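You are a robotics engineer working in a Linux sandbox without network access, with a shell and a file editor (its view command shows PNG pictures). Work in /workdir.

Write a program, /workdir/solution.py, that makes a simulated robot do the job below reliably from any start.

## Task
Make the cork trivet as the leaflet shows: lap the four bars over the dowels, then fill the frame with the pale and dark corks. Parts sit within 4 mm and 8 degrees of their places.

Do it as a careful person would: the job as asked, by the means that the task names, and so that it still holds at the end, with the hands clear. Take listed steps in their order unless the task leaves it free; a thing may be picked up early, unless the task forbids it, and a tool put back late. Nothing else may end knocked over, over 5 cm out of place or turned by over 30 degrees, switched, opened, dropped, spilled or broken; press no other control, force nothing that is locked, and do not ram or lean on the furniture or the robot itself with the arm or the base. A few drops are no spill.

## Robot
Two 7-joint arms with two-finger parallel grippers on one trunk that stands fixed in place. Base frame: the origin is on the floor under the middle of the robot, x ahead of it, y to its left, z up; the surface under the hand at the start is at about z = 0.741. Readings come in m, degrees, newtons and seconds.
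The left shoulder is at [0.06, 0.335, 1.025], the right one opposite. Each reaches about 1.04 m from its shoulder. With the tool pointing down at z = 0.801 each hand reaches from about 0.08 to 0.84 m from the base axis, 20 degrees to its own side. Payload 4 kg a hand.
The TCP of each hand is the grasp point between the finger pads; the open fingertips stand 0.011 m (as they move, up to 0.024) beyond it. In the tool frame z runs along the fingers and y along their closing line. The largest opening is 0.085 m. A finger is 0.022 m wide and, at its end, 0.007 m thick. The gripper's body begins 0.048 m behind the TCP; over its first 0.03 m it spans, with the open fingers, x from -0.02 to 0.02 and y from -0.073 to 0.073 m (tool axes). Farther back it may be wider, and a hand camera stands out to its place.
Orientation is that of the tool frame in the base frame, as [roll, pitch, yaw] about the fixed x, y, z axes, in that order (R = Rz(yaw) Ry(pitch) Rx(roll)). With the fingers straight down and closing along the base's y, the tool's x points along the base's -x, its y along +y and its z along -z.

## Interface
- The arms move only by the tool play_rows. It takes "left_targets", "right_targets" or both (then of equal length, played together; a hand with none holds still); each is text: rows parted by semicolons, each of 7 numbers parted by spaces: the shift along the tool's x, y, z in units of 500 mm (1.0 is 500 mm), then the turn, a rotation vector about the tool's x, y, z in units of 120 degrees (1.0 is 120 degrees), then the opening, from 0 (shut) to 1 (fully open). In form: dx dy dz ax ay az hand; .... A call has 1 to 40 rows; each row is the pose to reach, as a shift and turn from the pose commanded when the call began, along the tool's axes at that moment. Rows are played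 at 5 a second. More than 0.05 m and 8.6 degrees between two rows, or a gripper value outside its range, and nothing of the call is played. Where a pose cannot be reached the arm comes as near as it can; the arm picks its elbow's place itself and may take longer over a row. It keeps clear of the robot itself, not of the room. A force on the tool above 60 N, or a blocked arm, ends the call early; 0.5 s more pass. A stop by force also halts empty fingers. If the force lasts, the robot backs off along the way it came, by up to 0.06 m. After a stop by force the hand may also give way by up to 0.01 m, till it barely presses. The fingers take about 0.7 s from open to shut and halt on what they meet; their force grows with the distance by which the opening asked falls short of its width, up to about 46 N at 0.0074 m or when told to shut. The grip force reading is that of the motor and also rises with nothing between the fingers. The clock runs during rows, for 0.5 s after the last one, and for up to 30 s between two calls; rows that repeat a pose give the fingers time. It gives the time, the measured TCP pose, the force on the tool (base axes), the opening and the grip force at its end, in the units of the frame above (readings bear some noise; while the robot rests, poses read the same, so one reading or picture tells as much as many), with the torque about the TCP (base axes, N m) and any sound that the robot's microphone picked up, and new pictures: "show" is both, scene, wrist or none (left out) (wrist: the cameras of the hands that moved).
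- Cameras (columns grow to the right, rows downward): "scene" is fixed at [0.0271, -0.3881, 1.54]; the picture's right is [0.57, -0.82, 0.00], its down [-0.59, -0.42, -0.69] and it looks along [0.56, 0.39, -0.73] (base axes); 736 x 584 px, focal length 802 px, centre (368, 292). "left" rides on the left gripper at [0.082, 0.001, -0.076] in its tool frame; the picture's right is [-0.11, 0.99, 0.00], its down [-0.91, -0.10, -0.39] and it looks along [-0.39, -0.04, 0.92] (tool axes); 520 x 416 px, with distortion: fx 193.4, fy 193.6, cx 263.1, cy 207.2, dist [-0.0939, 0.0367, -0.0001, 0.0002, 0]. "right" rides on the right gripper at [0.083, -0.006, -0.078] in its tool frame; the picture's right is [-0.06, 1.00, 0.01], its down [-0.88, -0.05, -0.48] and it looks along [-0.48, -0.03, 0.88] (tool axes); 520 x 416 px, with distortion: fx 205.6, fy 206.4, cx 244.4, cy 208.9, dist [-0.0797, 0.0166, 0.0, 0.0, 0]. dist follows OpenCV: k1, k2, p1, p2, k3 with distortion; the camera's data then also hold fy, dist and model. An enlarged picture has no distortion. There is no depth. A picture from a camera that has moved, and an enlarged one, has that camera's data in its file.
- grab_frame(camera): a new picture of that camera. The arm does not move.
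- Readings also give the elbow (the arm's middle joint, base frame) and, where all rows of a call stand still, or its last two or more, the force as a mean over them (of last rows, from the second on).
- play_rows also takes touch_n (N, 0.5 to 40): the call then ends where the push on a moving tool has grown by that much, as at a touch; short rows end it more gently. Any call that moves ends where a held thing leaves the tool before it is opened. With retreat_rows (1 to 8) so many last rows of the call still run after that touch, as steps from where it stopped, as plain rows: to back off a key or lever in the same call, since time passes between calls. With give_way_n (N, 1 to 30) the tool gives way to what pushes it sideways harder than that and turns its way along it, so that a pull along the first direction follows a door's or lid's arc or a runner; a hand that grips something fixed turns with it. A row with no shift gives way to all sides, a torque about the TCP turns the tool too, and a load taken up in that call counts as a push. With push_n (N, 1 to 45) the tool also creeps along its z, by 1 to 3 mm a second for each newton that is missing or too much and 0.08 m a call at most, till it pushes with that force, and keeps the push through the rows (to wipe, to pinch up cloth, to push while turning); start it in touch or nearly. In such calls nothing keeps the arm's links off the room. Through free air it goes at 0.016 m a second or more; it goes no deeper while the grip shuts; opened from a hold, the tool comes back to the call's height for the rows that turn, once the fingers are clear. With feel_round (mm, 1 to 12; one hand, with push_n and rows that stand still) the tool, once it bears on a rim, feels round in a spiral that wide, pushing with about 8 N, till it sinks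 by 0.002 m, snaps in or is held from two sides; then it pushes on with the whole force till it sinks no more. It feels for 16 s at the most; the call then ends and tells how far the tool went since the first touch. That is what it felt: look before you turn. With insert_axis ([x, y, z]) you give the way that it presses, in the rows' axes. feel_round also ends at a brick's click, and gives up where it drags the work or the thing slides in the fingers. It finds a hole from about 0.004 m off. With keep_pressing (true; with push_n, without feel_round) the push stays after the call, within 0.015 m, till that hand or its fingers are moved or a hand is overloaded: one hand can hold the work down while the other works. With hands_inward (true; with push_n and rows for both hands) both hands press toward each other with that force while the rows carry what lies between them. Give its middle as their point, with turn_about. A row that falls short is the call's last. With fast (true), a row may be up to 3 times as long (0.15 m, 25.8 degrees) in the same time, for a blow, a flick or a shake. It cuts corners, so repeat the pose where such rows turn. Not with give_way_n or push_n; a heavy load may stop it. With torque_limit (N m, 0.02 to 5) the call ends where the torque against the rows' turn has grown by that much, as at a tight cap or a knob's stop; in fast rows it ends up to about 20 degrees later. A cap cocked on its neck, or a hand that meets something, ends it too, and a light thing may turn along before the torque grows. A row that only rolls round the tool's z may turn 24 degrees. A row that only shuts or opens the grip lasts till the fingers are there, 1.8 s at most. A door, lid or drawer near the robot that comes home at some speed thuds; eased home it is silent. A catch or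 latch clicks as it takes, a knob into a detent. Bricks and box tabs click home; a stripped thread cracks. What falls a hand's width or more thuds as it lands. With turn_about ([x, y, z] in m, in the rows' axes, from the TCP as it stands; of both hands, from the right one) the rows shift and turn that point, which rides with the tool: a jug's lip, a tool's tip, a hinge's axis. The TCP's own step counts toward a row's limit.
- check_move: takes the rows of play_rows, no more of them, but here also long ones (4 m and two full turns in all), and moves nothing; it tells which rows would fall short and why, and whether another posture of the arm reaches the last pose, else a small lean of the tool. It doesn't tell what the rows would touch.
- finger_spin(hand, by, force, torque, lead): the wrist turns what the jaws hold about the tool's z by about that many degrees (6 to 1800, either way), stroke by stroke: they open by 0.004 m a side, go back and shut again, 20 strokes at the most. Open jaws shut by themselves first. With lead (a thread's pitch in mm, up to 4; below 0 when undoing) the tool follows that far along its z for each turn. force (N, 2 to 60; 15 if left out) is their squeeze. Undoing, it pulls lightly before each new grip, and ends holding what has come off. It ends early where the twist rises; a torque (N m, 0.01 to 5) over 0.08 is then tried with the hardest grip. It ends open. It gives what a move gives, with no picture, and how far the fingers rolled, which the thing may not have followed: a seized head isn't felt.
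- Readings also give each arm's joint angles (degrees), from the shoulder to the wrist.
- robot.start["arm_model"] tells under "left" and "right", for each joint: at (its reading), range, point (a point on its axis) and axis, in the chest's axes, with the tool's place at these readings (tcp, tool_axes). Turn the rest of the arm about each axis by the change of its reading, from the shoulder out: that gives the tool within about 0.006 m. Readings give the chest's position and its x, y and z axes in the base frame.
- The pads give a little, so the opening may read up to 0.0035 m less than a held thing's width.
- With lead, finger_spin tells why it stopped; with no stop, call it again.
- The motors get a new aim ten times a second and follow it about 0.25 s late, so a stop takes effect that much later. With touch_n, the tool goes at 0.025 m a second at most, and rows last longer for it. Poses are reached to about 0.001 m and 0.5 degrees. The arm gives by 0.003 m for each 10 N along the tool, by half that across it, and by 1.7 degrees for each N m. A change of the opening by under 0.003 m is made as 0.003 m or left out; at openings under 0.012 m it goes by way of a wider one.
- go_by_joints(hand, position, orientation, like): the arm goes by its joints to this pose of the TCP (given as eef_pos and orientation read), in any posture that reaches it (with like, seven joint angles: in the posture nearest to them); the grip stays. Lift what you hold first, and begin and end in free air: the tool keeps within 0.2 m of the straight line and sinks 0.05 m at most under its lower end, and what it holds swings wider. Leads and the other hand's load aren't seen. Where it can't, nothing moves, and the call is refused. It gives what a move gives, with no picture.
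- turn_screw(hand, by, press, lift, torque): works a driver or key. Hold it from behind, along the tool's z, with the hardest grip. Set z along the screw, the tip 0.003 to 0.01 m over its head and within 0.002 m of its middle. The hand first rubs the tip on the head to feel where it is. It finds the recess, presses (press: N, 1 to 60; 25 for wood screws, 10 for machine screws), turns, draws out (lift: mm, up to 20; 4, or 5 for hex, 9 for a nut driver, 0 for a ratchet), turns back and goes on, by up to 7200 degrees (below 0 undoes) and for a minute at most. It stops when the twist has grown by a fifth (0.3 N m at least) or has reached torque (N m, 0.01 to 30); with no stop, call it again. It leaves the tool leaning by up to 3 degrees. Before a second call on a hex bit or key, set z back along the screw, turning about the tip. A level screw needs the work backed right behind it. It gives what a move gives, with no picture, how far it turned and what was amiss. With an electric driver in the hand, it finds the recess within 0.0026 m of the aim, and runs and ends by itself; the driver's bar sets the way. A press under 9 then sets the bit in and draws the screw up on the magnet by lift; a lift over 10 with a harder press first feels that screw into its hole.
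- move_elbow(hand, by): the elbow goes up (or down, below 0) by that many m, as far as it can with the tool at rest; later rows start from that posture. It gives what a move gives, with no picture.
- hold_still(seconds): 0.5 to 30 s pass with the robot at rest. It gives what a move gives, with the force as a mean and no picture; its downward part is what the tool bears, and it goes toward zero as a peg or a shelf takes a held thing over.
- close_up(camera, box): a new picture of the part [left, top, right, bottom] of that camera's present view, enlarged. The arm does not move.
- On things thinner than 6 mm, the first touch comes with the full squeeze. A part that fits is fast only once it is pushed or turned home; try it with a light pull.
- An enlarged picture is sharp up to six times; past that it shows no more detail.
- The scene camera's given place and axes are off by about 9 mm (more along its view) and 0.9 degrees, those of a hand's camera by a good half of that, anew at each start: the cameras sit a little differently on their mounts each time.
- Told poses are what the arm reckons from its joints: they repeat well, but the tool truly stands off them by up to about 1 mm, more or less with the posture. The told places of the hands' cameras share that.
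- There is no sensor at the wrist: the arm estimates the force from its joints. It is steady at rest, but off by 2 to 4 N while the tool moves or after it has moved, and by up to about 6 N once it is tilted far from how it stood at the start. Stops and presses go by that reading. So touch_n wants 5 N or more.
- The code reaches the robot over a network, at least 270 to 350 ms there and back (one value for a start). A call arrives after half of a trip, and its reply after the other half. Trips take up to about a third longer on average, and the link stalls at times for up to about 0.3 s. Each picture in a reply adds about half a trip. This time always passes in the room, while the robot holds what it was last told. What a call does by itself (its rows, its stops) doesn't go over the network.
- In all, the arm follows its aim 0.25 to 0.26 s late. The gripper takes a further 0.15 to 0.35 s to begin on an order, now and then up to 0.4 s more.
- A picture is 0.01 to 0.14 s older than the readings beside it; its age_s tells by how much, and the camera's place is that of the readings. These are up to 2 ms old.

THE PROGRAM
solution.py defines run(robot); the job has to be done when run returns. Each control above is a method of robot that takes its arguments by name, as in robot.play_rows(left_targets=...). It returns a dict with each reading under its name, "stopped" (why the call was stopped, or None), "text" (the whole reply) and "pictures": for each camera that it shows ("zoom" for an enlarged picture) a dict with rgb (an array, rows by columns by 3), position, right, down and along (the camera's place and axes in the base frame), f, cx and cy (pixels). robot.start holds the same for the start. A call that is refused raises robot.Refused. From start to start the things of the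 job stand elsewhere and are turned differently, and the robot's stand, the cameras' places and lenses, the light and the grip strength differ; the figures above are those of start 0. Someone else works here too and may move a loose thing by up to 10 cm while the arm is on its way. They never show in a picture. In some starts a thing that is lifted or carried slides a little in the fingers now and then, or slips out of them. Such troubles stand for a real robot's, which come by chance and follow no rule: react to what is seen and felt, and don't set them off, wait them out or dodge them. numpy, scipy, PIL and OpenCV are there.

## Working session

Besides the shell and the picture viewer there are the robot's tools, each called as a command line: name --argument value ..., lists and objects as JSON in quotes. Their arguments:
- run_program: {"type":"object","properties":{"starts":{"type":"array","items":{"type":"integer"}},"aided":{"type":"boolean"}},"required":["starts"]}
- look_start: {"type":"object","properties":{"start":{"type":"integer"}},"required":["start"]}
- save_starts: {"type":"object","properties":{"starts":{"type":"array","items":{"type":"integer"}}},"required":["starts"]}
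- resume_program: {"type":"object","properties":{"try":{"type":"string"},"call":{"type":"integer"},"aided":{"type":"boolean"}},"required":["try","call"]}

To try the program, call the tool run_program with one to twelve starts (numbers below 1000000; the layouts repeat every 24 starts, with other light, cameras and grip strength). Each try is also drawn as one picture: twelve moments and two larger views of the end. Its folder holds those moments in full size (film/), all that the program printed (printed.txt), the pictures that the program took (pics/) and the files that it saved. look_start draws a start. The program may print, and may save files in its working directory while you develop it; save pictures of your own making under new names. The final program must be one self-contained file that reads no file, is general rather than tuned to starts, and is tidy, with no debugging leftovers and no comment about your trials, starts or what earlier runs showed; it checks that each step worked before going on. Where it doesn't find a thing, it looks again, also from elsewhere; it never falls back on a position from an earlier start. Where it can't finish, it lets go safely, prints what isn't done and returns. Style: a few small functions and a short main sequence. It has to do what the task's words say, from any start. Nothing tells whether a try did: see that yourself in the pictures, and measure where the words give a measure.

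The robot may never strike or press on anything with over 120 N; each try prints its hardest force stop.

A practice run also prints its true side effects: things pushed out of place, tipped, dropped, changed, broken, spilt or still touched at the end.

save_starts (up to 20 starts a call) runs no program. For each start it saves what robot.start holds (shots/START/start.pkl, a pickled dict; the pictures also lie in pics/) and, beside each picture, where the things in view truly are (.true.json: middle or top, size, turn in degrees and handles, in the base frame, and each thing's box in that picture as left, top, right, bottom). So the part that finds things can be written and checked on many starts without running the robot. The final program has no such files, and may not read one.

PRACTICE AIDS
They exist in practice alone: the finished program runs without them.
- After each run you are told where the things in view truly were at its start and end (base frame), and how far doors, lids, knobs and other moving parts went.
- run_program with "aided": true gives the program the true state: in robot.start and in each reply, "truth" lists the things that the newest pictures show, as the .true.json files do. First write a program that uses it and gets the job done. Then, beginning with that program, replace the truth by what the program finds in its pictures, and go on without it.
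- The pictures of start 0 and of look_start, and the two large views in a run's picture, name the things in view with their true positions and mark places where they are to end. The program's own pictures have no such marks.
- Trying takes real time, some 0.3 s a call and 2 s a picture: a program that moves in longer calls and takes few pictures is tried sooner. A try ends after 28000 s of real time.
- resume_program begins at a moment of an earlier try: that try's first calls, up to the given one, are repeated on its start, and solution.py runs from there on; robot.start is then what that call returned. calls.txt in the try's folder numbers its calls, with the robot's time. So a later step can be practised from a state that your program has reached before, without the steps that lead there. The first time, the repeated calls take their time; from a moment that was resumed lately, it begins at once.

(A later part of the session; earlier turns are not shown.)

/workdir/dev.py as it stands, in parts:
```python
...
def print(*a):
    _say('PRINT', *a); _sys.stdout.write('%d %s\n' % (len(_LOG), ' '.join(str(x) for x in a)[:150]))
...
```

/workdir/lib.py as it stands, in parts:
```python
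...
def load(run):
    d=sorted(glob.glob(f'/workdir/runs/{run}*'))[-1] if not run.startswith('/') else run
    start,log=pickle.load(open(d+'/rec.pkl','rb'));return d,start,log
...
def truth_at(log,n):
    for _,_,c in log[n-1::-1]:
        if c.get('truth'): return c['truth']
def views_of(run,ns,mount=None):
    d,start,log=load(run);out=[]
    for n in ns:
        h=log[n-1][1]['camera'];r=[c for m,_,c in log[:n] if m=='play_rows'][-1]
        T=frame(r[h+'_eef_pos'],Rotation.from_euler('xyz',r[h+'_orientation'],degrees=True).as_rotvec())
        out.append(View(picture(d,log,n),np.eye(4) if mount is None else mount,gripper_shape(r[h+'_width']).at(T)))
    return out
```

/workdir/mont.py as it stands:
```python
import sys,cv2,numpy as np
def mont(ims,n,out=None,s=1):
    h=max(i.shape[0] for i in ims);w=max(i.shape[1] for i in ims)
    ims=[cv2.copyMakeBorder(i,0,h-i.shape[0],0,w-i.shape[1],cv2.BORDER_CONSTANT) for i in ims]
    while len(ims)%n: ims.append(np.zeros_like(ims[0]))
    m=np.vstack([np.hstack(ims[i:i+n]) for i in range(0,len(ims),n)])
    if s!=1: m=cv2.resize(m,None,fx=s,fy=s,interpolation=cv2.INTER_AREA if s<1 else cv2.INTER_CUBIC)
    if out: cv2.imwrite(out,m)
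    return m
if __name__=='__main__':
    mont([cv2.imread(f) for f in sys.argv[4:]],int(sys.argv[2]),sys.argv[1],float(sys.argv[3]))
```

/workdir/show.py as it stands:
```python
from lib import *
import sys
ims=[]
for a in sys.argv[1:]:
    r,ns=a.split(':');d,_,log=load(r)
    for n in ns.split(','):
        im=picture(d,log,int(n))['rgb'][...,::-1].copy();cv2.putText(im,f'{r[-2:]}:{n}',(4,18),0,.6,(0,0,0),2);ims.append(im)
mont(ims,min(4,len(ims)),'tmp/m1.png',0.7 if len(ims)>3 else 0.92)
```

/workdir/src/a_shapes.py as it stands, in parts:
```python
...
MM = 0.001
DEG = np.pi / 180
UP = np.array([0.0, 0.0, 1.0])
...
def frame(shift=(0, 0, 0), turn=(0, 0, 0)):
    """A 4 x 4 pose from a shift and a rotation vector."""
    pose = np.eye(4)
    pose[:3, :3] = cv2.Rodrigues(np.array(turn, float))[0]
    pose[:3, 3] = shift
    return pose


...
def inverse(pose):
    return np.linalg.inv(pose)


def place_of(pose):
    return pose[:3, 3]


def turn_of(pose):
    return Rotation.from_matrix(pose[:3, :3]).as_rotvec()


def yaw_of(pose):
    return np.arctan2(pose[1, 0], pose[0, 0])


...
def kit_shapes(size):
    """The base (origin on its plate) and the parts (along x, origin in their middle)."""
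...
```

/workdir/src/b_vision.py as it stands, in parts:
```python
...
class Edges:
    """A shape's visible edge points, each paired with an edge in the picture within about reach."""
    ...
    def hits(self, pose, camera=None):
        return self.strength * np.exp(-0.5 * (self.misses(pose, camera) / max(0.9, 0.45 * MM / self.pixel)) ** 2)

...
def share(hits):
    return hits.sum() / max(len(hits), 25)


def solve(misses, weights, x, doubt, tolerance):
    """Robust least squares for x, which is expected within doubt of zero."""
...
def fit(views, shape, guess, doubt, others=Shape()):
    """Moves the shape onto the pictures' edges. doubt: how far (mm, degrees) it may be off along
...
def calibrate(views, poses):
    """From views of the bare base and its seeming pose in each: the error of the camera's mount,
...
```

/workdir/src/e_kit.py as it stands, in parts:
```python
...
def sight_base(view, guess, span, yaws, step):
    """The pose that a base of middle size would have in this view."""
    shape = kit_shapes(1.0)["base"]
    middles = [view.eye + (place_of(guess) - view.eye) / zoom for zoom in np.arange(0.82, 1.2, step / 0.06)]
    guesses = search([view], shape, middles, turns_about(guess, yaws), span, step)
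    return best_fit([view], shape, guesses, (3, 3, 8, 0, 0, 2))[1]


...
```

```bash
cd /workdir && python ev.py 017 | grep -v "forced slip"
```

```text
017_start1042 629 calls in place 11/12 max 2.9 mm 1 deg cal [('136.1', '0.85'), ('136.3', '0.84')] reviews 21 cpu ['197']
     76 DROP slot 1 phase 1 row 2 of 9
    120 DROP slot 2 phase 1 row 0 of 16
    191 DROP slot 3 phase 1 row 1 of 15
    241 DROP slot 4 phase 0 row 0 of 5
    320 DROP slot 6 phase 3 row 1 of 12
    327 PRINT the pale part is not held as it should be
    371 DROP slot 8 phase 1 row 3 of 16
    446 DROP slot 10 phase 1 row 7 of 16
    506 PRINT the dark part is not where I saw it
    529 PRINT the dark part is not where I saw it
    580 PRINT the dark part is not held as it should be
017_start59 490 calls in place 12/12 max 2.5 mm 1 deg cal [('137.1', '0.76'), ('137.1', '0.72')] reviews 19 cpu ['165']
     41 DROP slot 0 phase 0 row 1 of 5
     91 DROP slot 1 phase 1 row 5 of 10
    139 DROP slot 2 phase 3 row 7 of 17
    164 DROP slot 3 phase 1 row 8 of 17
    238 DROP slot 5 phase 2 row 0 of 3
    283 PRINT the pale part is not held as it should be
    353 DROP slot 9 phase 1 row 0 of 15
    402 DROP slot 10 phase 1 row 6 of 15
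    451 DROP slot 11 phase 1 row 6 of 16
017_start74 472 calls in place 7/12 max 2.0 mm 1 deg cal [('140.1', '0.77'), ('139.8', '0.81')] reviews 21 cpu ['200']
     43 DROP slot 0 phase 2 row 0 of 3
     92 PRINT the red part is not where I saw it
    137 DROP slot 3 phase 1 row 5 of 15
    265 PRINT the pale part is not where I saw it
    282 PRINT the pale part is not where I saw it
    300 PRINT the pale part is not where I saw it
    318 PRINT the pale part is not where I saw it
    336 PRINT the pale part is not where I saw it
    354 PRINT the pale part is not where I saw it
    373 PRINT the pale part is not where I saw it
    391 PRINT the pale part is not where I saw it
    410 PRINT the pale part is not where I saw it
    428 PRINT the pale part is not where I saw it
    446 PRINT the pale part is not where I saw it
    465 PRINT the pale part is not where I saw it
    472 PRINT Not done: these parts are not in place: pale, dark, dark, dark, dark.
017_start76 615 calls in place 7/12 max 1.3 mm 0 deg cal [('125.9', '0.78'), ('125.5', '0.75')] reviews 29 cpu ['297']
    122 DROP slot 3 phase 1 row 9 of 17
    166 PRINT the pale part is not where I saw it
    183 PRINT the pale part is not where I saw it
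    201 PRINT the pale part is not where I saw it
    246 PRINT the pale part is not where I saw it
    263 PRINT the pale part is not where I saw it
    282 PRINT the pale part is not where I saw it
    327 PRINT the pale part is not where I saw it
    344 PRINT the pale part is not where I saw it
    362 PRINT the pale part is not where I saw it
    408 PRINT the pale part is not where I saw it
    425 PRINT the pale part is not where I saw it
    443 PRINT the pale part is not where I saw it
    461 PRINT the pale part is not where I saw it
    479 PRINT the pale part is not where I saw it
    498 PRINT the pale part is not where I saw it
    516 PRINT the pale part is not where I saw it
    534 PRINT the pale part is not where I saw it
    552 PRINT the pale part is not where I saw it
    572 PRINT the pale part is not where I saw it
    590 PRINT the pale part is not where I saw it
    608 PRINT the pale part is not where I saw it
    615 PRINT Not done: these parts are not in place: pale, dark, dark, dark, dark.
017_start77 455 calls in place 12/12 max 1.5 mm 1 deg cal [('127.0', '0.87'), ('127.6', '0.85')] reviews 17 cpu ['177']
     70 DROP slot 1 phase 1 row 1 of 9
    145 DROP slot 3 phase 3 row 5 of 17
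    150 PRINT the red part is not held as it should be
    169 DROP slot 4 phase 0 row 0 of 5
    189 PRINT the pale part is not held as it should be
    264 DROP slot 6 phase 1 row 6 of 24
    317 DROP slot 7 phase 2 row 0 of 3
    370 PRINT the right arm stopped in row 5 (right hand): the held thing left the tool; the commanded p
    443 DROP slot 11 phase 2 row 0 of 3
017_start78 571 calls in place 12/12 max 2.4 mm 1 deg cal [('140.2', '0.46'), ('141.2', '0.84')] reviews 23 cpu ['288']
     43 DROP slot 0 phase 2 row 0 of 3
     68 DROP slot 1 phase 2 row 0 of 3
    172 DROP slot 3 phase 1 row 6 of 13
    217 DROP slot 4 phase 1 row 1 of 8
    265 DROP slot 5 phase 0 row 1 of 5
    313 PRINT the pale part is not where I saw it
    331 PRINT the pale part is not where I saw it
    350 PRINT the pale part is not where I saw it
    398 PRINT the pale part is not held as it should be
    418 PRINT the pale part is not held as it should be
    430 PRINT the pale part is not where I saw it
```

```bash
cd /workdir && cat > dg.sh <<'E'
#!/bin/sh
awk -v a=$2 -v b=$3 '$1>=a && $1<=b' /workdir/runs/$1*/dbg.txt | grep -v "${4:-zzzz}" | sed 's/  */ /g' | cut -c1-150
E
chmod +x dg.sh; ./dg.sh 017_start74 255 283 "pin <enter> [dtr]"; echo; ./dg.sh 017_start76 160 184 "pin <enter> [dtr]"; python show.py 017_start74:260,262 017_start76:161,163
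```

```text
260 pin <enter> pale 0.63 [ 93.5 -129.2 4.6 0. 0. 88.7]
260 pin <enter> pale 0.38 [ 82. -130.7 24.8 23.4 -19.4 106.3]
260 pin <enter> pale 0.36 [ 82.4 -130.4 25.6 23.8 -18.1 109.2]
260 survey <choose> pale dark dark dark dark
260 choose <move_part> pale insert right cost 3.9 grip 0.0 at [724.5 -78.8 747.4 0. 0. 89.4] att [ 0. -24. 181.] end [ 0. 0. 179.]
262 best_fit <pick> 0.73 d[-0.6 1.4 0.1 0. 0. 0.4]
263 grip <release> ask 81.3 got 81.3
265 PRINT the pale part is not where I saw it
271 fit <locate> 0.80 d[0.1 0. 0. 0. 0. 0. ]
271 pin <enter> pale 0.61 [ 92.6 -129.8 4.7 -1.2 1.3 87.7]
271 survey <review> pale dark
271 pin <enter> pale 0.56 [-14.3 26.8 13.2 14.6 -15.3 91.8]
271 pin <enter> pale 0.66 [-27.7 -13.9 12. 0.3 -15.7 -1.8]
271 hollow <enter> True
271 review <attempted> vacant [7, 8, 9, 10, 11] loose ['pale', 'dark'] cpu 90
277 pin <enter> pale 0.63 [ 93.4 -129.5 4.4 -0.2 0.2 88.8]
277 pin <enter> pale 0.35 [ 84. -130.1 25.8 -14.4 18.6 64.7]
277 pin <enter> pale 0.35 [ 83. -128.5 26.5 -3.2 3.6 83.6]
277 survey <choose> pale dark dark dark dark
277 choose <move_part> pale insert right cost 3.9 grip 0.0 at [724.6 -79. 747.3 -0.2 0.2 89.5] att [ 0. -24. 180.] end [ 0. 0. 179.]
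279 best_fit <pick> 0.70 d[-0.2 1.9 0.1 0. 0. 0.3]
280 grip <release> ask 81.3 got 81.3
282 PRINT the pale part is not where I saw it

161 pin <enter> pale 0.56 [ 28.3 -134.7 3.7 0.6 -0.6 89.8]
161 pin <enter> pale 0.64 [ -29.4 -216.4 4.4 -1.1 1.4 81.4]
161 pin <enter> pale 0.68 [ -89.8 -135.4 4.2 0.8 -0.8 90. ]
161 pin <enter> pale 0.71 [ 87.6 -227. 3.4 -1.7 1.6 88.3]
161 pin <enter> pale 0.39 [ 79.2 -225.9 20. 0.4 -0.4 86.4]
161 pin <enter> pale 0.23 [ -46. -268.4 -1.2 -18.7 19.1 88.4]
161 survey <choose> pale pale pale pale dark dark dark dark
161 choose <move_part> pale insert right cost 3.3 grip 0.0 at [517.6 -62.1 752.3 0.8 -0.7 92.6] att [ 1. 0. 177.] end [ 0. 0. 177.]
163 best_fit <pick> 0.70 d[ 0.5 -0.2 0.1 0. 0.1 -0.1]
164 grip <release> ask 76.3 got 76.3
166 PRINT the pale part is not where I saw it
172 fit <locate> 0.84 d[ 0.4 -1.3 0. 0. 0. 0.2]
172 pin <enter> pale 0.65 [ 12.3 -20.6 7.3 -0.5 -0.5 -90.1]
172 hollow <enter> True
172 pin <enter> pale 0.63 [-12.5 24.9 9.2 -0.6 0.6 89.9]
172 hollow <enter> True
172 pin <enter> pale 0.48 [ -89.8 -134.2 12.6 19.8 -22.7 84.7]
172 pin <enter> pale 0.51 [ 25.1 -134.4 11.6 21.8 -20.6 99.1]
172 pin <enter> pale 0.51 [ -91. -139. -3.4 20.9 -18.4 87.6]
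172 pin <enter> pale 0.48 [ -88.9 -133.3 14.4 20.3 -24.6 81.8]
172 pin <enter> pale 0.19 [ -63. -116.2 -1.2 17.1 -17.8 87.2]
172 survey <review> pale pale dark dark
172 pin <enter> pale 0.56 [-14.6 24.5 15.9 23.9 -19.3 96.1]
172 hollow <enter> True
172 pin <enter> pale 0.69 [-26.5 -12.7 10.8 0.3 -3.8 0. ]
172 hollow <enter> True
172 pin <enter> pale 0.63 [ 23.4 11.8 12.2 0.3 -20.8 -1.4]
172 hollow <enter> True
172 pin <enter> pale 0.64 [ 11.9 -26.6 8.3 1.1 -1.1 89.9]
172 hollow <enter> True
172 review <attempted> vacant [4, 5, 6, 7, 8, 9, 10, 11] loose ['pale', 'pale', 'dark', 'dark'] cpu 69
178 pin <enter> pale 0.59 [ 27.8 -133.3 3.7 0.8 -0.8 90.3]
178 pin <enter> pale 0.67 [ -29.9 -214.9 4.2 -1. 1.3 82.6]
178 pin <enter> pale 0.67 [ -90.4 -133.7 4.1 0.3 -0.2 89.9]
178 pin <enter> pale 0.67 [ 86.7 -225.7 3.8 -1.4 1.5 87.6]
178 pin <enter> pale 0.25 [ -46.4 -267.5 -8.3 -18.3 18.8 88.4]
178 survey <choose> pale pale pale pale dark dark dark dark
178 choose <move_part> pale insert right cost 3.2 grip 0.0 at [517.9 -61.9 752.2 0.3 -0.2 92.8] att [ 0. 0. 177.] end [ 0. 0. 177.]
180 best_fit <pick> 0.70 d[0.4 0. 0.1 0. 0.1 0. ]
181 grip <release> ask 76.3 got 76.3
183 PRINT the pale part is not where I saw it
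```

View /workdir/tmp/m1.png

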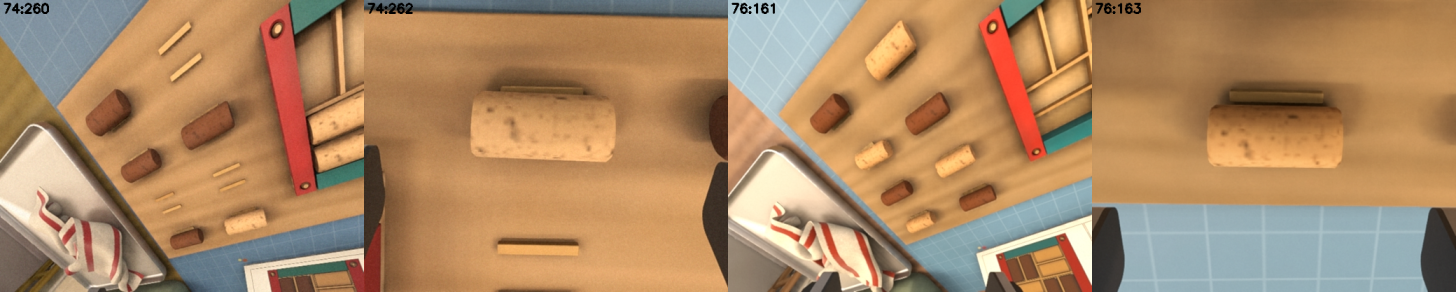

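```bash
cd /workdir && ./dg.sh 017_start1042 446 629 "pin <enter> [ptr]\|fit <\(locate\|watch\)\|dark 0.[0-3]\|grip <" | tail -60; grep -h "best_fit <pick>" runs/01[467]*/dbg.txt | awk '{print $4}' | sort -n | head -14 | tr '\n' ' '
```

```text
506 PRINT the dark part is not where I saw it
512 pin <enter> dark 0.40 [ -1.1 -89.8 25.4 1.6 -1.4 101.1]
512 pin <enter> dark 0.50 [ 9.3 -107.9 18. 57.2 -30.4 119.9]
512 survey <review> 
512 review <attempted> vacant [11] loose [] cpu 159
518 pin <enter> dark 0.41 [ 7.6 -86.7 20.7 -24.2 46. 53.5]
518 survey <choose> 
524 pin <enter> dark 0.41 [ -1.2 -90.2 26.3 3.7 -3.2 101.2]
524 pin <enter> dark 0.50 [ 9.1 -106.3 18.8 59.7 -29.8 122.1]
524 survey <choose> dark
524 choose <move_part> dark insert right cost 8.0 grip 1.2 at [ 636.1 -111.9 765. 63.7 -26. 129.6] att [ 36. 28. 131.] end [ 0. 0. 81.]
526 best_fit <pick> 0.22 d[ 6.4 -1.3 0. 0. -0.1 0.3]
529 PRINT the dark part is not where I saw it
535 pin <enter> dark 0.41 [ -0.8 -90.6 26.4 4.5 -3.8 100.6]
535 pin <enter> dark 0.49 [ 9.2 -107.6 18.4 56.8 -30.4 120.3]
535 survey <review> 
535 review <attempted> vacant [11] loose [] cpu 166
542 pin <enter> dark 0.51 [ 186.7 -117.8 19.7 3.1 -3.8 87.1]
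542 survey <choose> dark
548 pin <enter> dark 0.41 [ 0.1 -90.6 25.7 1.5 -1.4 94.2]
548 pin <enter> dark 0.46 [ 2.9 -119.1 15. 35.6 -30. 92.4]
548 survey <choose> 
554 pin <enter> dark 0.46 [ -9.5 -95. 12.9 8.1 51.1 -16. ]
554 pin <enter> dark 0.42 [-56.6 -55. 40.6 0. 1.3 -0.8]
554 pin <enter> dark 0.40 [ 7.1 -87.4 -1.8 18.2 -19.9 88.5]
554 survey <choose> 
560 pin <enter> dark 0.44 [ 29.5 -395.1 13.5 29.2 -10.1 140.4]
560 survey <choose> 
566 survey <choose> 
572 pin <enter> dark 0.51 [ 16.4 46.9 33.3 1.9 -24.4 7.9]
572 survey <choose> dark
572 choose <move_part> dark insert right cost 3.2 grip 1.2 at [620.2 40.8 779.5 3.7 -24.3 16.4] att [ 7. -23. 73.] end [ 0. 0. 81.]
574 best_fit <pick> 0.48 d[5.2 1.1 0. 0. 0.3 1.7]
576 lower <pick> short -0.2 err [-0.6 0.1 -0.2] F [0.2, -0.7, 0.7]
580 PRINT the dark part is not held as it should be
586 pin <enter> dark 0.45 [ 1.7 -116.4 17.2 36.4 -34.3 90. ]
586 survey <review> 
586 review <attempted> vacant [11] loose [] cpu 186
594 pin <enter> dark 0.43 [ 13.2 -82.4 18.5 -16.8 42.5 43.3]
594 pin <enter> dark 0.44 [ 7.6 -87.1 21.4 -21.6 51.8 47.7]
594 pin <enter> dark 0.49 [ -8.1 -104.9 47.6 -16.4 41.7 41.4]
594 pin <enter> dark 0.47 [-39.6 -43.5 31.3 -1.2 21.4 5.8]
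594 pin <enter> dark 0.42 [ 5.5 -1.6 47.8 0.4 -27.9 -1.1]
594 survey <choose> 
600 pin <enter> dark 0.45 [ 11.8 -106.8 20.3 59.5 -22.9 123.8]
600 survey <choose> 
606 pin <enter> dark 0.57 [ -3.3 -95.6 4.2 -0.5 47.2 -0.6]
606 pin <enter> dark 0.44 [-13.4 -95.2 43.7 -2.9 32.7 1.8]
606 survey <choose> dark
606 choose <move_part> dark insert right cost 17.9 grip 6.0 at [ 622.5 -103.1 750.5 -4.1 47. 7.6] att [ 4. 15. 177.] end [ 5. -30. 171.]
610 best_fit <pick> 0.40 d[-8.1 -0.8 0. 0. 0. -1.3]
612 lower <pick> short 0.0 err [ 0.3 -1. 0. ] F [0.8, -0.5, 0.5]
619 lower <insert> short 0.1 err [ 0.9 -0.3 0.1] F [-1.3, -2.0, -0.5]
628 pin <enter> dark 0.56 [-24.1 -13.5 11.6 0.5 0. 180. ]
628 pin <enter> dark 0.78 [26.2 39.5 10.3 0. -0.9 -0.1]
628 pin <enter> dark 0.72 [27.7 12.7 9.6 0. -1.2 0. ]
628 pin <enter> dark 0.76 [-26. -39.6 10.5 0.6 0. 179.8]
628 pin <enter> dark 0.56 [-24.1 -13.5 11.6 0.5 0. 180. ]
628 review <attempted> vacant [] loose [] cpu 197
629 PRINT The trivet is complete.
0.04 0.13 0.22 0.26 0.40 0.45 0.48 0.50 0.54 0.55 0.57 0.57 0.58 0.58 
```

```bash
cd /workdir && python show.py 017_start1042:508,510,512,610,624,626,628,618; python - <<'E'
from lib import *
d,start,log=load('017_start1042')
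for n in (512,628):
    for t in truth_at(log,n):
        if t['name']=='dark cork': print(n,{k:v for k,v in t.items() if k in('centre','yaw','size','foot_top_z','tilt')})
print(t.keys())
E
```

```text
512 {'centre': [0.637, 0.01, 0.758], 'size': [0.048, 0.023, 0.023], 'yaw': 9.0, 'tilt': 18, 'foot_top_z': [0.743, 0.773]}
512 {'centre': [0.626, -0.103, 0.764], 'size': [0.048, 0.023, 0.023], 'yaw': -141.0, 'tilt': 90, 'foot_top_z': [0.741, 0.788]}
512 {'centre': [0.592, -0.049, 0.758], 'size': [0.048, 0.023, 0.023], 'yaw': -171.0, 'tilt': 134, 'foot_top_z': [0.742, 0.774]}
512 {'centre': [0.631, 0.036, 0.758], 'size': [0.048, 0.023, 0.023], 'yaw': 9.0, 'tilt': 11, 'foot_top_z': [0.745, 0.771]}
628 {'centre': [0.637, 0.009, 0.758], 'size': [0.048, 0.023, 0.023], 'yaw': 9.0, 'tilt': 18, 'foot_top_z': [0.743, 0.773]}
628 {'centre': [0.583, -0.022, 0.766], 'size': [0.048, 0.023, 0.023], 'yaw': -5.0, 'tilt': 25, 'foot_top_z': [0.744, 0.787]}
628 {'centre': [0.593, -0.052, 0.758], 'size': [0.048, 0.023, 0.023], 'yaw': -171.0, 'tilt': 135, 'foot_top_z': [0.742, 0.774]}
628 {'centre': [0.631, 0.035, 0.758], 'size': [0.048, 0.023, 0.023], 'yaw': 9.0, 'tilt': 11, 'foot_top_z': [0.745, 0.772]}
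dict_keys(['name', 'centre', 'size', 'yaw', 'tilt', 'foot_top_z'])
```

View /workdir/tmp/m1.png

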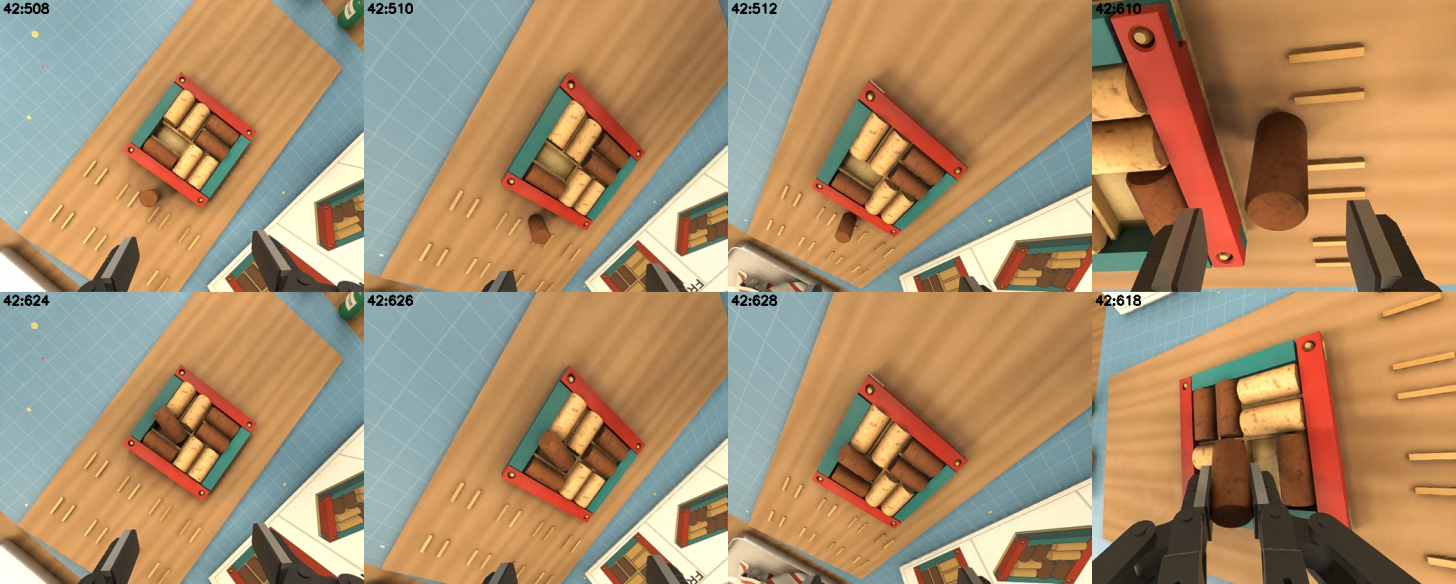

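```bash
cd /workdir && nproc; ./dg.sh 017_start78 0 34 pin; echo; ./dg.sh 016_start72 0 15 pin; grep -h "calibrate" runs/01[467]*/dbg.txt | awk '{print $NF}' | sort -n | tr '\n' ' '; echo;  ./dg.sh 017_start78 300 440 "pin <enter> [dtr]\|fit <\(locate\|watch\)\|pale 0.[0-4]\|grip <rel\|survey"
```

```text
2
 4 best_fit <sight_base> 0.88 d[ 0.6 -3.4 9.7 0. 0. -0.7]
 15 best_fit <sight_base> 0.91 d[-0.4 0.2 3.1 0. 0. 0. ]
 15 best_fit <sight_base> 0.92 d[ 0.4 -0.3 -0.4 0. 0. 0. ]
 15 best_fit <sight_base> 0.88 d[ 1.3 -0.2 -0.9 0. 0. -0.2]
 15 best_fit <sight_base> 0.90 d[ 0.5 0.7 -1.3 0. 0. -0.3]
 15 best_fit <sight_base> 0.91 d[-0.8 0.2 0.1 0. 0. -0.1]
 15 best_fit <sight_base> 0.92 d[ 0.7 -0.3 -0.9 0. 0. -0.1]
 15 calibrate <measure_base> mount [ 5.3 -0.3 -1.7 -0.2 -0.6 0. ] base [585.8 82.3 748.4 0. 0. -7.1] L 140.2 sup 0.46
 18 best_fit <sight_base> 0.81 d[-0.4 -1.1 7.7 0. 0. -0.7]
 29 best_fit <sight_base> 0.91 d[-0.2 0.8 0.8 0. 0. 0. ]
 29 best_fit <sight_base> 0.92 d[-0.1 0.5 2.5 0. 0. 0. ]
 29 best_fit <sight_base> 0.83 d[-0.4 -0.3 1.6 0. 0. -0.1]
 29 best_fit <sight_base> 0.84 d[-0.3 -0.5 1.8 0. 0. 0. ]
 29 best_fit <sight_base> 0.90 d[0.1 0.8 2.4 0. 0. 0.1]
 29 best_fit <sight_base> 0.89 d[-0.1 0.1 1.4 0. 0. 0. ]
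 29 calibrate <measure_base> mount [-2. 2.5 -4.5 0. 0.2 0.4] base [585. 81.9 748.3 0. 0. -7. ] L 141.2 sup 0.84

 3 best_fit <sight_base> 0.85 d[-0.8 0.2 8.2 0. 0. 1. ]
 14 best_fit <sight_base> 0.91 d[ 0.3 -0.2 -2. 0. 0. 0. ]
 14 best_fit <sight_base> 0.91 d[-0.4 0.2 1.8 0. 0. 0.1]
 14 best_fit <sight_base> 0.82 d[ 1.5 0.3 -1.5 0. 0. 0.1]
 14 best_fit <sight_base> 0.87 d[ 0.6 0.2 -0.8 0. 0. 0. ]
 14 best_fit <sight_base> 0.88 d[ 0.1 -0.3 -0.3 0. 0. 0.2]
 14 best_fit <sight_base> 0.89 d[-0.1 -0.4 1.2 0. 0. 0. ]
 14 calibrate <measure_base> mount [ 5.3 0.5 14.1 0.4 0. 0.2] base [615.2 -59.5 753. 0. 0. -11. ] L 142.7 sup 0.63
0.46 0.63 0.72 0.73 0.74 0.75 0.76 0.76 0.77 0.77 0.78 0.78 0.79 0.79 0.81 0.82 0.84 0.84 0.84 0.84 0.84 0.84 0.85 0.85 0.85 0.85 0.87 
302 pin <enter> pale 0.78 [ 13.1 -28.4 11.1 -0.9 -0.9 -90.7]
302 pin <enter> pale 0.63 [-12.9 27.6 12.2 0.5 -0.5 89.9]
302 hollow <enter> True
302 review <attempted> vacant [6, 7, 8, 9, 10, 11] loose [] cpu 144
308 pin <enter> pale 0.61 [ -33.5 -214.3 5.3 -1.4 1.4 88.9]
308 pin <enter> pale 0.65 [-61.2 -97.4 4.4 0.6 -0.9 63.5]
308 choose <move_part> pale insert right cost 3.6 grip 0.0 at [ 530.2 -125.5 753.7 -1.3 1.5 82.8] att [ -2. 0. 187.] end [ 0. 0. 186.]
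310 best_fit <pick> 0.78 d[-1.6 0.6 0.1 0. -0.2 1.1]
313 PRINT the pale part is not where I saw it
319 pin <enter> pale 0.64 [-13.9 22.1 8.6 1.6 -1.6 90.1]
319 hollow <enter> True
319 pin <enter> pale 0.66 [-62.2 -97.7 4.1 -1.2 1.8 64.6]
319 hollow <enter> True
319 pin <enter> pale 0.67 [-12.6 21. 13.3 1.5 -1.5 89.9]
319 hollow <enter> True
319 pin <enter> pale 0.53 [-25. -41.1 13.7 0. 5.3 -0.1]
319 pin <enter> pale 0.59 [-15.6 22.4 13.4 -1.5 1.5 89.6]
319 hollow <enter> True
319 pin <enter> pale 0.60 [-23.8 18. 37.7 6.1 -6.3 91.5]
319 hollow <enter> True
319 pin <enter> pale 0.61 [-26.9 -14.2 14. 0.3 -18.2 -1.8]
319 hollow <enter> True
319 pin <enter> pale 0.51 [ 28.5 14.6 11.9 -0.2 -18.8 0.9]
319 hollow <enter> True
319 pin <enter> pale 0.53 [ 30. -28.9 33.1 -0.9 0.9 89.7]
319 hollow <enter> True
319 review <attempted> vacant [6, 7, 8, 9, 10, 11] loose ['pale', 'dark', 'dark'] cpu 163
325 pin <enter> pale 0.63 [ -33.3 -214.3 5.5 -1. 1. 87.9]
325 pin <enter> pale 0.66 [-61.1 -97.6 4.2 0.2 -0.3 63.2]
325 choose <move_part> pale insert right cost 3.6 grip 0.0 at [ 530.3 -125.4 753.8 -0.9 1. 81.9] att [ -1. 0. 188.] end [ 0. 0. 186.]
328 best_fit <pick> 0.75 d[-1.8 0.6 0. 0. -0.3 1.5]
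331 PRINT the pale part is not where I saw it
337 pin <enter> pale 0.63 [-12.7 27.4 12.9 0.2 -0.2 89.9]
337 hollow <enter> True
337 pin <enter> pale 0.57 [-63.5 -98. 1.6 -1.5 2.3 64.5]
337 hollow <enter> True
337 pin <enter> pale 0.53 [-39.2 29.8 12.3 15.5 -16.2 91.5]
337 pin <enter> pale 0.67 [-12.7 21.2 13.3 1.6 -1.6 89.7]
337 hollow <enter> True
337 pin <enter> pale 0.57 [-29.9 -41. 15.7 0. -1.9 0.4]
337 pin <enter> pale 0.57 [-15.6 22.4 13.6 -2.2 2.2 89.5]
337 hollow <enter> True
337 pin <enter> pale 0.62 [-23.9 18.4 38. 6.7 -6.9 90.9]
337 hollow <enter> True
337 pin <enter> pale 0.61 [-26.2 -14. 12.6 0.3 -19.1 -1.8]
337 hollow <enter> True
337 pin <enter> pale 0.63 [27.7 12.6 13.7 0. 2.4 0.2]
337 hollow <enter> True
337 review <attempted> vacant [6, 7, 8, 9, 10, 11] loose ['pale', 'dark', 'dark'] cpu 183
345 pin <enter> pale 0.65 [ -34.7 -215.8 4.4 -1. 1.1 89.1]
345 pin <enter> pale 0.63 [-61.5 -99.3 4.5 0.9 -1.7 62.9]
345 choose <move_part> pale insert right cost 3.6 grip 0.0 at [ 528.9 -126.8 752.7 -0.9 1.1 83.1] att [ -1. 0. 187.] end [ 0. 0. 186.]
347 best_fit <pick> 0.76 d[-1.4 0.5 0.1 0. -0.1 0.4]
350 PRINT the pale part is not where I saw it
356 pin <enter> pale 0.61 [-13.3 22. 10.8 1.2 -1.2 89.9]
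356 hollow <enter> True
356 pin <enter> pale 0.62 [-62.5 -96.5 4.4 0.4 -0.4 63.9]
356 pin <enter> pale 0.59 [-13.3 24.5 10.7 0.8 -0.8 89.7]
356 hollow <enter> True
356 pin <enter> pale 0.56 [-22.4 20.5 35.7 -0.3 0.3 89.2]
356 hollow <enter> True
356 pin <enter> pale 0.57 [-11.8 21.3 16. 1.4 -1.4 90. ]
356 hollow <enter> True
356 pin <enter> pale 0.62 [-28.1 -13.9 11.9 0. -3.8 -0.2]
356 hollow <enter> True
356 pin <enter> pale 0.52 [ 27.1 12.7 11.5 0.2 -18.5 -1. ]
356 hollow <enter> True
356 pin <enter> pale 0.55 [-29.3 -37.8 12. 0. 21.2 0.2]
356 hollow <enter> True
356 review <attempted> vacant [6, 7, 8, 9, 10, 11] loose ['pale', 'dark', 'dark'] cpu 201
363 pin <enter> pale 0.79 [-63.7 -98.7 4.9 0.9 -1.4 63.5]
363 pin <enter> pale 0.66 [ -36.2 -215.1 4.8 -0.7 0.7 88.8]
363 choose <move_part> pale insert left cost 3.1 grip 0.0 at [ 527.4 -127.3 753.1 -0.7 0.7 82.8] att [ -1. 0. 173.] end [ 0. 0. 174.]
365 best_fit <pick> 0.74 d[-0.2 0.6 0.1 0. 0. 0.5]
366 grip <pick> ask 61.0 got 61.2
367 lower <pick> short 0.5 err [-0.2 0.2 0.5] F [0.1, -0.4, 0.8]
368 grip <pick> ask 41.0 got 49.1
374 lower <insert> short 0.1 err [ 0.6 -0.2 0.1] F [0.1, -1.5, 0.2]
383 pin <enter> pale 0.81 [-42.3 27.1 10.6 1.4 -1.4 90.1]
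383 review <attempted> vacant [7, 8, 9, 10, 11] loose [] cpu 212
390 pin <enter> pale 0.61 [-59.8 -97.4 6.4 0.2 -0.3 63.4]
390 choose <move_part> pale insert right cost 8.7 grip 1.2 at [515.1 -8.5 754.7 0.2 -0.3 57.3] att [17. -1. 32.] end [ 0. 0. 186.]
392 best_fit <pick> 0.77 d[ 0.4 2.2 -0.2 0. -0.6 0.3]
393 grip <pick> ask 61.0 got 61.2
394 lower <pick> short -0.1 err [-0.1 0.4 -0.1] F [0.2, 2.3, 0.5]
395 grip <pick> ask 41.0 got 40.2
398 PRINT the pale part is not held as it should be
404 pin <enter> pale 0.74 [-60.9 -95.9 5.2 0.6 -0.5 68.6]
404 pin <enter> pale 0.66 [-29.3 -14.1 12.2 0. 0.5 -0.2]
404 hollow <enter> True
404 pin <enter> pale 0.63 [27.1 12.5 12.6 0. 2.4 0. ]
404 hollow <enter> True
404 review <attempted> vacant [7, 8, 9, 10, 11] loose ['pale', 'dark', 'dark'] cpu 228
410 pin <enter> pale 0.61 [-59.4 -97.9 6.2 0.6 -1. 67.2]
410 choose <move_part> pale insert right cost 8.9 grip 1.2 at [515.4 -2.7 754.6 0.6 -1. 59.8] att [22. 6. 28.] end [ 0. 0. 187.]
412 best_fit <pick> 0.75 d[ 0.7 2.2 -0.1 0. -0.4 0.4]
413 grip <pick> ask 61.0 got 61.2
414 lower <pick> short 0.1 err [-0. 0.2 0.1] F [1.9, 2.0, 1.5]
415 grip <pick> ask 41.0 got 41.3
418 PRINT the pale part is not held as it should be
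424 pin <enter> pale 0.78 [-57.2 -96.5 5.4 -0.1 0.5 75.2]
424 pin <enter> pale 0.61 [-16.7 22.8 11.5 17.4 -17.5 89.1]
424 pin <enter> pale 0.66 [-27.5 -14.3 13.5 0.4 -18.1 -2. ]
424 hollow <enter> True
424 pin <enter> pale 0.51 [ 26.2 14.5 12.7 -0.2 -18. 1.2]
424 hollow <enter> True
424 review <attempted> vacant [7, 8, 9, 10, 11] loose ['pale', 'dark', 'dark', 'pale'] cpu 245
425 choose <move_part> pale insert right cost 8.2 grip 1.2 at [574.7 116.3 759.8 15.6 -18.5 79.8] att [ 10. -2. 189.] end [ 0. 0. 189.]
427 best_fit <pick> 0.50 d[ 5.9 -1.1 -0.1 0. 0.4 0. ]
430 PRINT the pale part is not where I saw it
436 pin <enter> pale 0.66 [-13.9 22.4 9.1 2.5 -2.5 89.7]
436 hollow <enter> True
436 pin <enter> pale 0.73 [-57.5 -96.5 4.8 0.3 -0.3 75.5]
436 pin <enter> pale 0.57 [-17.8 27.7 16.9 16.4 -16.6 89.7]
436 hollow <enter> True
436 pin <enter> pale 0.61 [-13. 22.4 11.1 4.1 -4.1 88.9]
436 hollow <enter> True
436 pin <enter> pale 0.56 [ 23. 15.5 14.9 0.1 -10.1 -1.1]
436 hollow <enter> True
436 pin <enter> pale 0.63 [-27.9 -14. 12. 0. -1.9 0.3]
436 hollow <enter> True
436 review <attempted> vacant [7, 8, 9, 10, 11] loose ['pale', 'dark', 'dark'] cpu 256
```

```bash
cd /workdir && cat > t_cal.py <<'E'
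from lib import *
import lib,re,sys
for run,ns in (('017_start78',(5,7,9,11,13,15)),('016_start72',(4,6,8,10,12,14))):
    d,start,log=load(run);V=views_of(run,ns);B=[t for t in start['truth'] if t['name']=='trivet base'][0]
    g=frame((*B['centre'][:2],.75),UP*((B['yaw']+45)%90-45)*DEG)
    P=[sight_base(v,g,0.04,(-3,-1.5,0,1.5,3),1.2*MM) for v in V]
    m,b,s,sup=calibrate(V,P);print(run,place_of(m)*1e3,turn_of(m)/DEG,place_of(b)*1e3,s*133,sup,B['size'],B['centre'],B['foot_top_z'])
    sh=kit_shapes(s)['base']
    for n,v in zip(ns,views_of(run,ns,m)):
        e=Edges(v,sh,b,.7*MM);s2,p=fit([v],sh,b,(3,3,5,0,0,2));c=[c for k,_,c in log[:n] if k=='play_rows'][-1]
        print('  ',n,'%.2f %.2f'%(share(e.hits(b)),s2),(place_of(p)-place_of(b))*1e3,round((yaw_of(p)-yaw_of(b))/DEG,2),log[n-1][2]['pictures']['zoom'].get('age_s'),c['right_joint angles'])
E
python t_cal.py
```

```text
017_start78 [ 5.33 -0.32 -1.67] [-0.22 -0.59 -0.04] [585.84  82.26 748.38] 140.22310211181966 0.45640723115323023 [0.142, 0.142, 0.024] [0.586, 0.082, 0.754] [0.742, 0.765]
   5 0.89 0.91 [-0.08 -0.15  0.84] 0.04 0.041 [15.4, 40.4, -24.8, 51.5, 16.6, 80.9, 105.1]
   7 0.45 0.91 [-0.17  1.2  -0.35] 0.15 0.035 [28.7, 60.8, -20.0, 35.4, 17.5, 85.6, 91.6]
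   9 0.82 0.86 [-0.01 -0.21 -0.02] -0.14 0.04 [44.7, 43.4, -8.1, 74.9, 34.6, 55.6, 63.0]
   11 0.79 0.89 [ 0.39 -0.09 -0.31] -0.22 0.024 [18.3, 38.6, -22.8, 89.4, 22.4, 33.8, 80.0]
   13 0.82 0.89 [ 0.17  0.09 -0.4 ] 0.24 0.044 [13.9, 60.7, -22.3, 44.3, -0.4, 81.4, 58.9]
   15 0.87 0.89 [-0.16  0.02 -0.  ] 0.02 0.046 [42.5, 54.1, -5.7, 52.4, 20.0, 76.7, 33.8]
016_start72 [ 5.34  0.5  14.08] [0.45 0.03 0.16] [615.22 -59.54 753.01] 142.74588961264783 0.6317579541070071 [0.142, 0.142, 0.024] [0.614, -0.06, 0.759] [0.747, 0.771]
   4 0.91 0.91 [ 0.06 -0.02 -0.3 ] 0.01 0.034 [6.1, 51.3, -68.1, 48.4, 52.0, 90.4, 129.1]
   6 0.74 0.92 [0.19 0.46 0.35] 0.02 0.038 [7.7, 66.2, -62.5, 41.3, 54.1, 91.2, 136.6]
   8 0.82 0.85 [-0.15 -0.13  0.21] -0.04 0.038 [13.5, 53.3, -54.8, 75.9, 69.1, 76.9, 103.3]
   10 0.63 0.88 [-0.66 -0.1  -0.11] -0.0 0.042 [-17.0, 46.0, -60.6, 98.1, 60.3, 45.7, 62.9]
   12 0.86 0.90 [ 0.01  0.24 -0.34] 0.01 0.043 [-15.1, 63.4, -59.1, 59.6, 31.1, 78.2, 55.1]
   14 0.84 0.88 [ 0.11 -0.11  0.19] -0.03 0.047 [12.6, 53.2, -43.6, 67.2, 48.7, 80.1, 27.5]
```

```bash
cd /workdir && cat > t_cal.py <<'E'
from lib import *
import lib,re,sys,os
def calibrate2(views, poses, play=0.5, md=4, ad=0.5):
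    shape, guess = kit_shapes(1.0)["base"], poses[0]
    doubt = np.r_[[md * MM] * 3, [ad * DEG] * 3, [30 * MM] * 3, 5 * DEG, 0.08, [play * MM] * 3 * len(views)]
    def unpack(x):
        mount = frame(x[:3], x[3:6])
        cameras = [frame(shift) @ view.told @ mount for view, shift in zip(views, x[11:].reshape(-1, 3))]
        return mount, guess @ frame(x[6:9], UP * x[9]), np.diag([1 + x[10]] * 3 + [1]), cameras
    def misses(x):
        _, base, scale, cameras = unpack(x)
        return np.concatenate([e.misses(base @ scale, camera) for e, camera in zip(edges, cameras)])
    x = np.zeros(len(doubt))
    for tolerance in (200, 20, 4, 2, 1.5, 1.5):
        edges = [Edges(view, shape, pose, 0.7 * MM) for view, pose in zip(views, poses)]
        x = solve(misses, np.concatenate([e.strength for e in edges]), x, doubt, tolerance)
        mount, base, scale, cameras = unpack(x)
        if tolerance < 10:
            poses = [view.pose @ inverse(camera) @ base @ scale for view, camera in zip(views, cameras)]
    return mount, base, scale[0, 0], min(share(e.hits(base @ scale, camera)) for e, camera in zip(edges, cameras))
C=pickle.load(open('tmp/cal.pkl','rb')) if os.path.exists('tmp/cal.pkl') else {}
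R={}
for d in sorted(glob.glob('/workdir/runs/01[467]*')):
    _,start,log=load(d);ends=[int(x) for x in re.findall(r'(\d+) calibrate',open(d+'/dbg.txt').read())]
    if len(ends)!=2: continue
    B=[t for t in start['truth'] if t['name']=='trivet base'][0];g=frame((*B['centre'][:2],.75),UP*((B['yaw']+45)%90-45)*DEG)
    for e in ends:
        V=views_of(d,[n for n in range(1,e+1) if log[n-1][0]=='close_up'][-6:])
        if (d,e) not in C: C[d,e]=[sight_base(v,g,0.04,(-3,-1.5,0,1.5,3),1.2*MM) for v in V]
        for name,f in (('old',calibrate),('new',calibrate2),('new.3',lambda v,p:calibrate2(v,p,.3,5,.6))):
            m,b,s,sup=f(V,C[d,e]);R.setdefault(name,[]).append([*((place_of(b)+UP*5.75*MM*s-B['centre'])*1e3),s*133-B['size'][0]*1e3,*place_of(m)*1e3,*turn_of(m)/DEG,sup])
pickle.dump(C,open('tmp/cal.pkl','wb'))
for k,r in R.items():
    r=np.array(r);print(k,len(r),'mean',r.mean(0),'\n  sd',r.std(0),'minsup',r[:,-1].min().round(2),'L-R',(r[::2]-r[1::2])[:,:4].std(0))
E
python t_cal.py
```

```text
old 26 mean [ 0.05  0.01  0.16 -0.23  1.59  0.96 -0.67  0.01 -0.04 -0.    0.78] 
  sd [0.63 0.44 0.39 0.54 2.76 2.66 6.95 0.3  0.3  0.35 0.09] minsup 0.46 L-R [0.51 0.56 0.51 0.39]
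new 26 mean [ 0.05  0.02  0.11 -0.36  1.44  0.95 -0.35  0.03 -0.01 -0.01  0.84] 
  sd [0.65 0.46 0.43 0.73 2.59 2.41 6.13 0.27 0.24 0.2  0.03] minsup 0.76 L-R [0.47 0.62 0.66 0.54]
new.3 26 mean [ 0.04  0.03  0.13 -0.31  1.49  0.95 -0.48  0.02 -0.02 -0.01  0.84] 
  sd [0.64 0.45 0.39 0.57 2.66 2.59 6.65 0.29 0.25 0.24 0.03] minsup 0.76 L-R [0.48 0.6  0.53 0.4 ]
```

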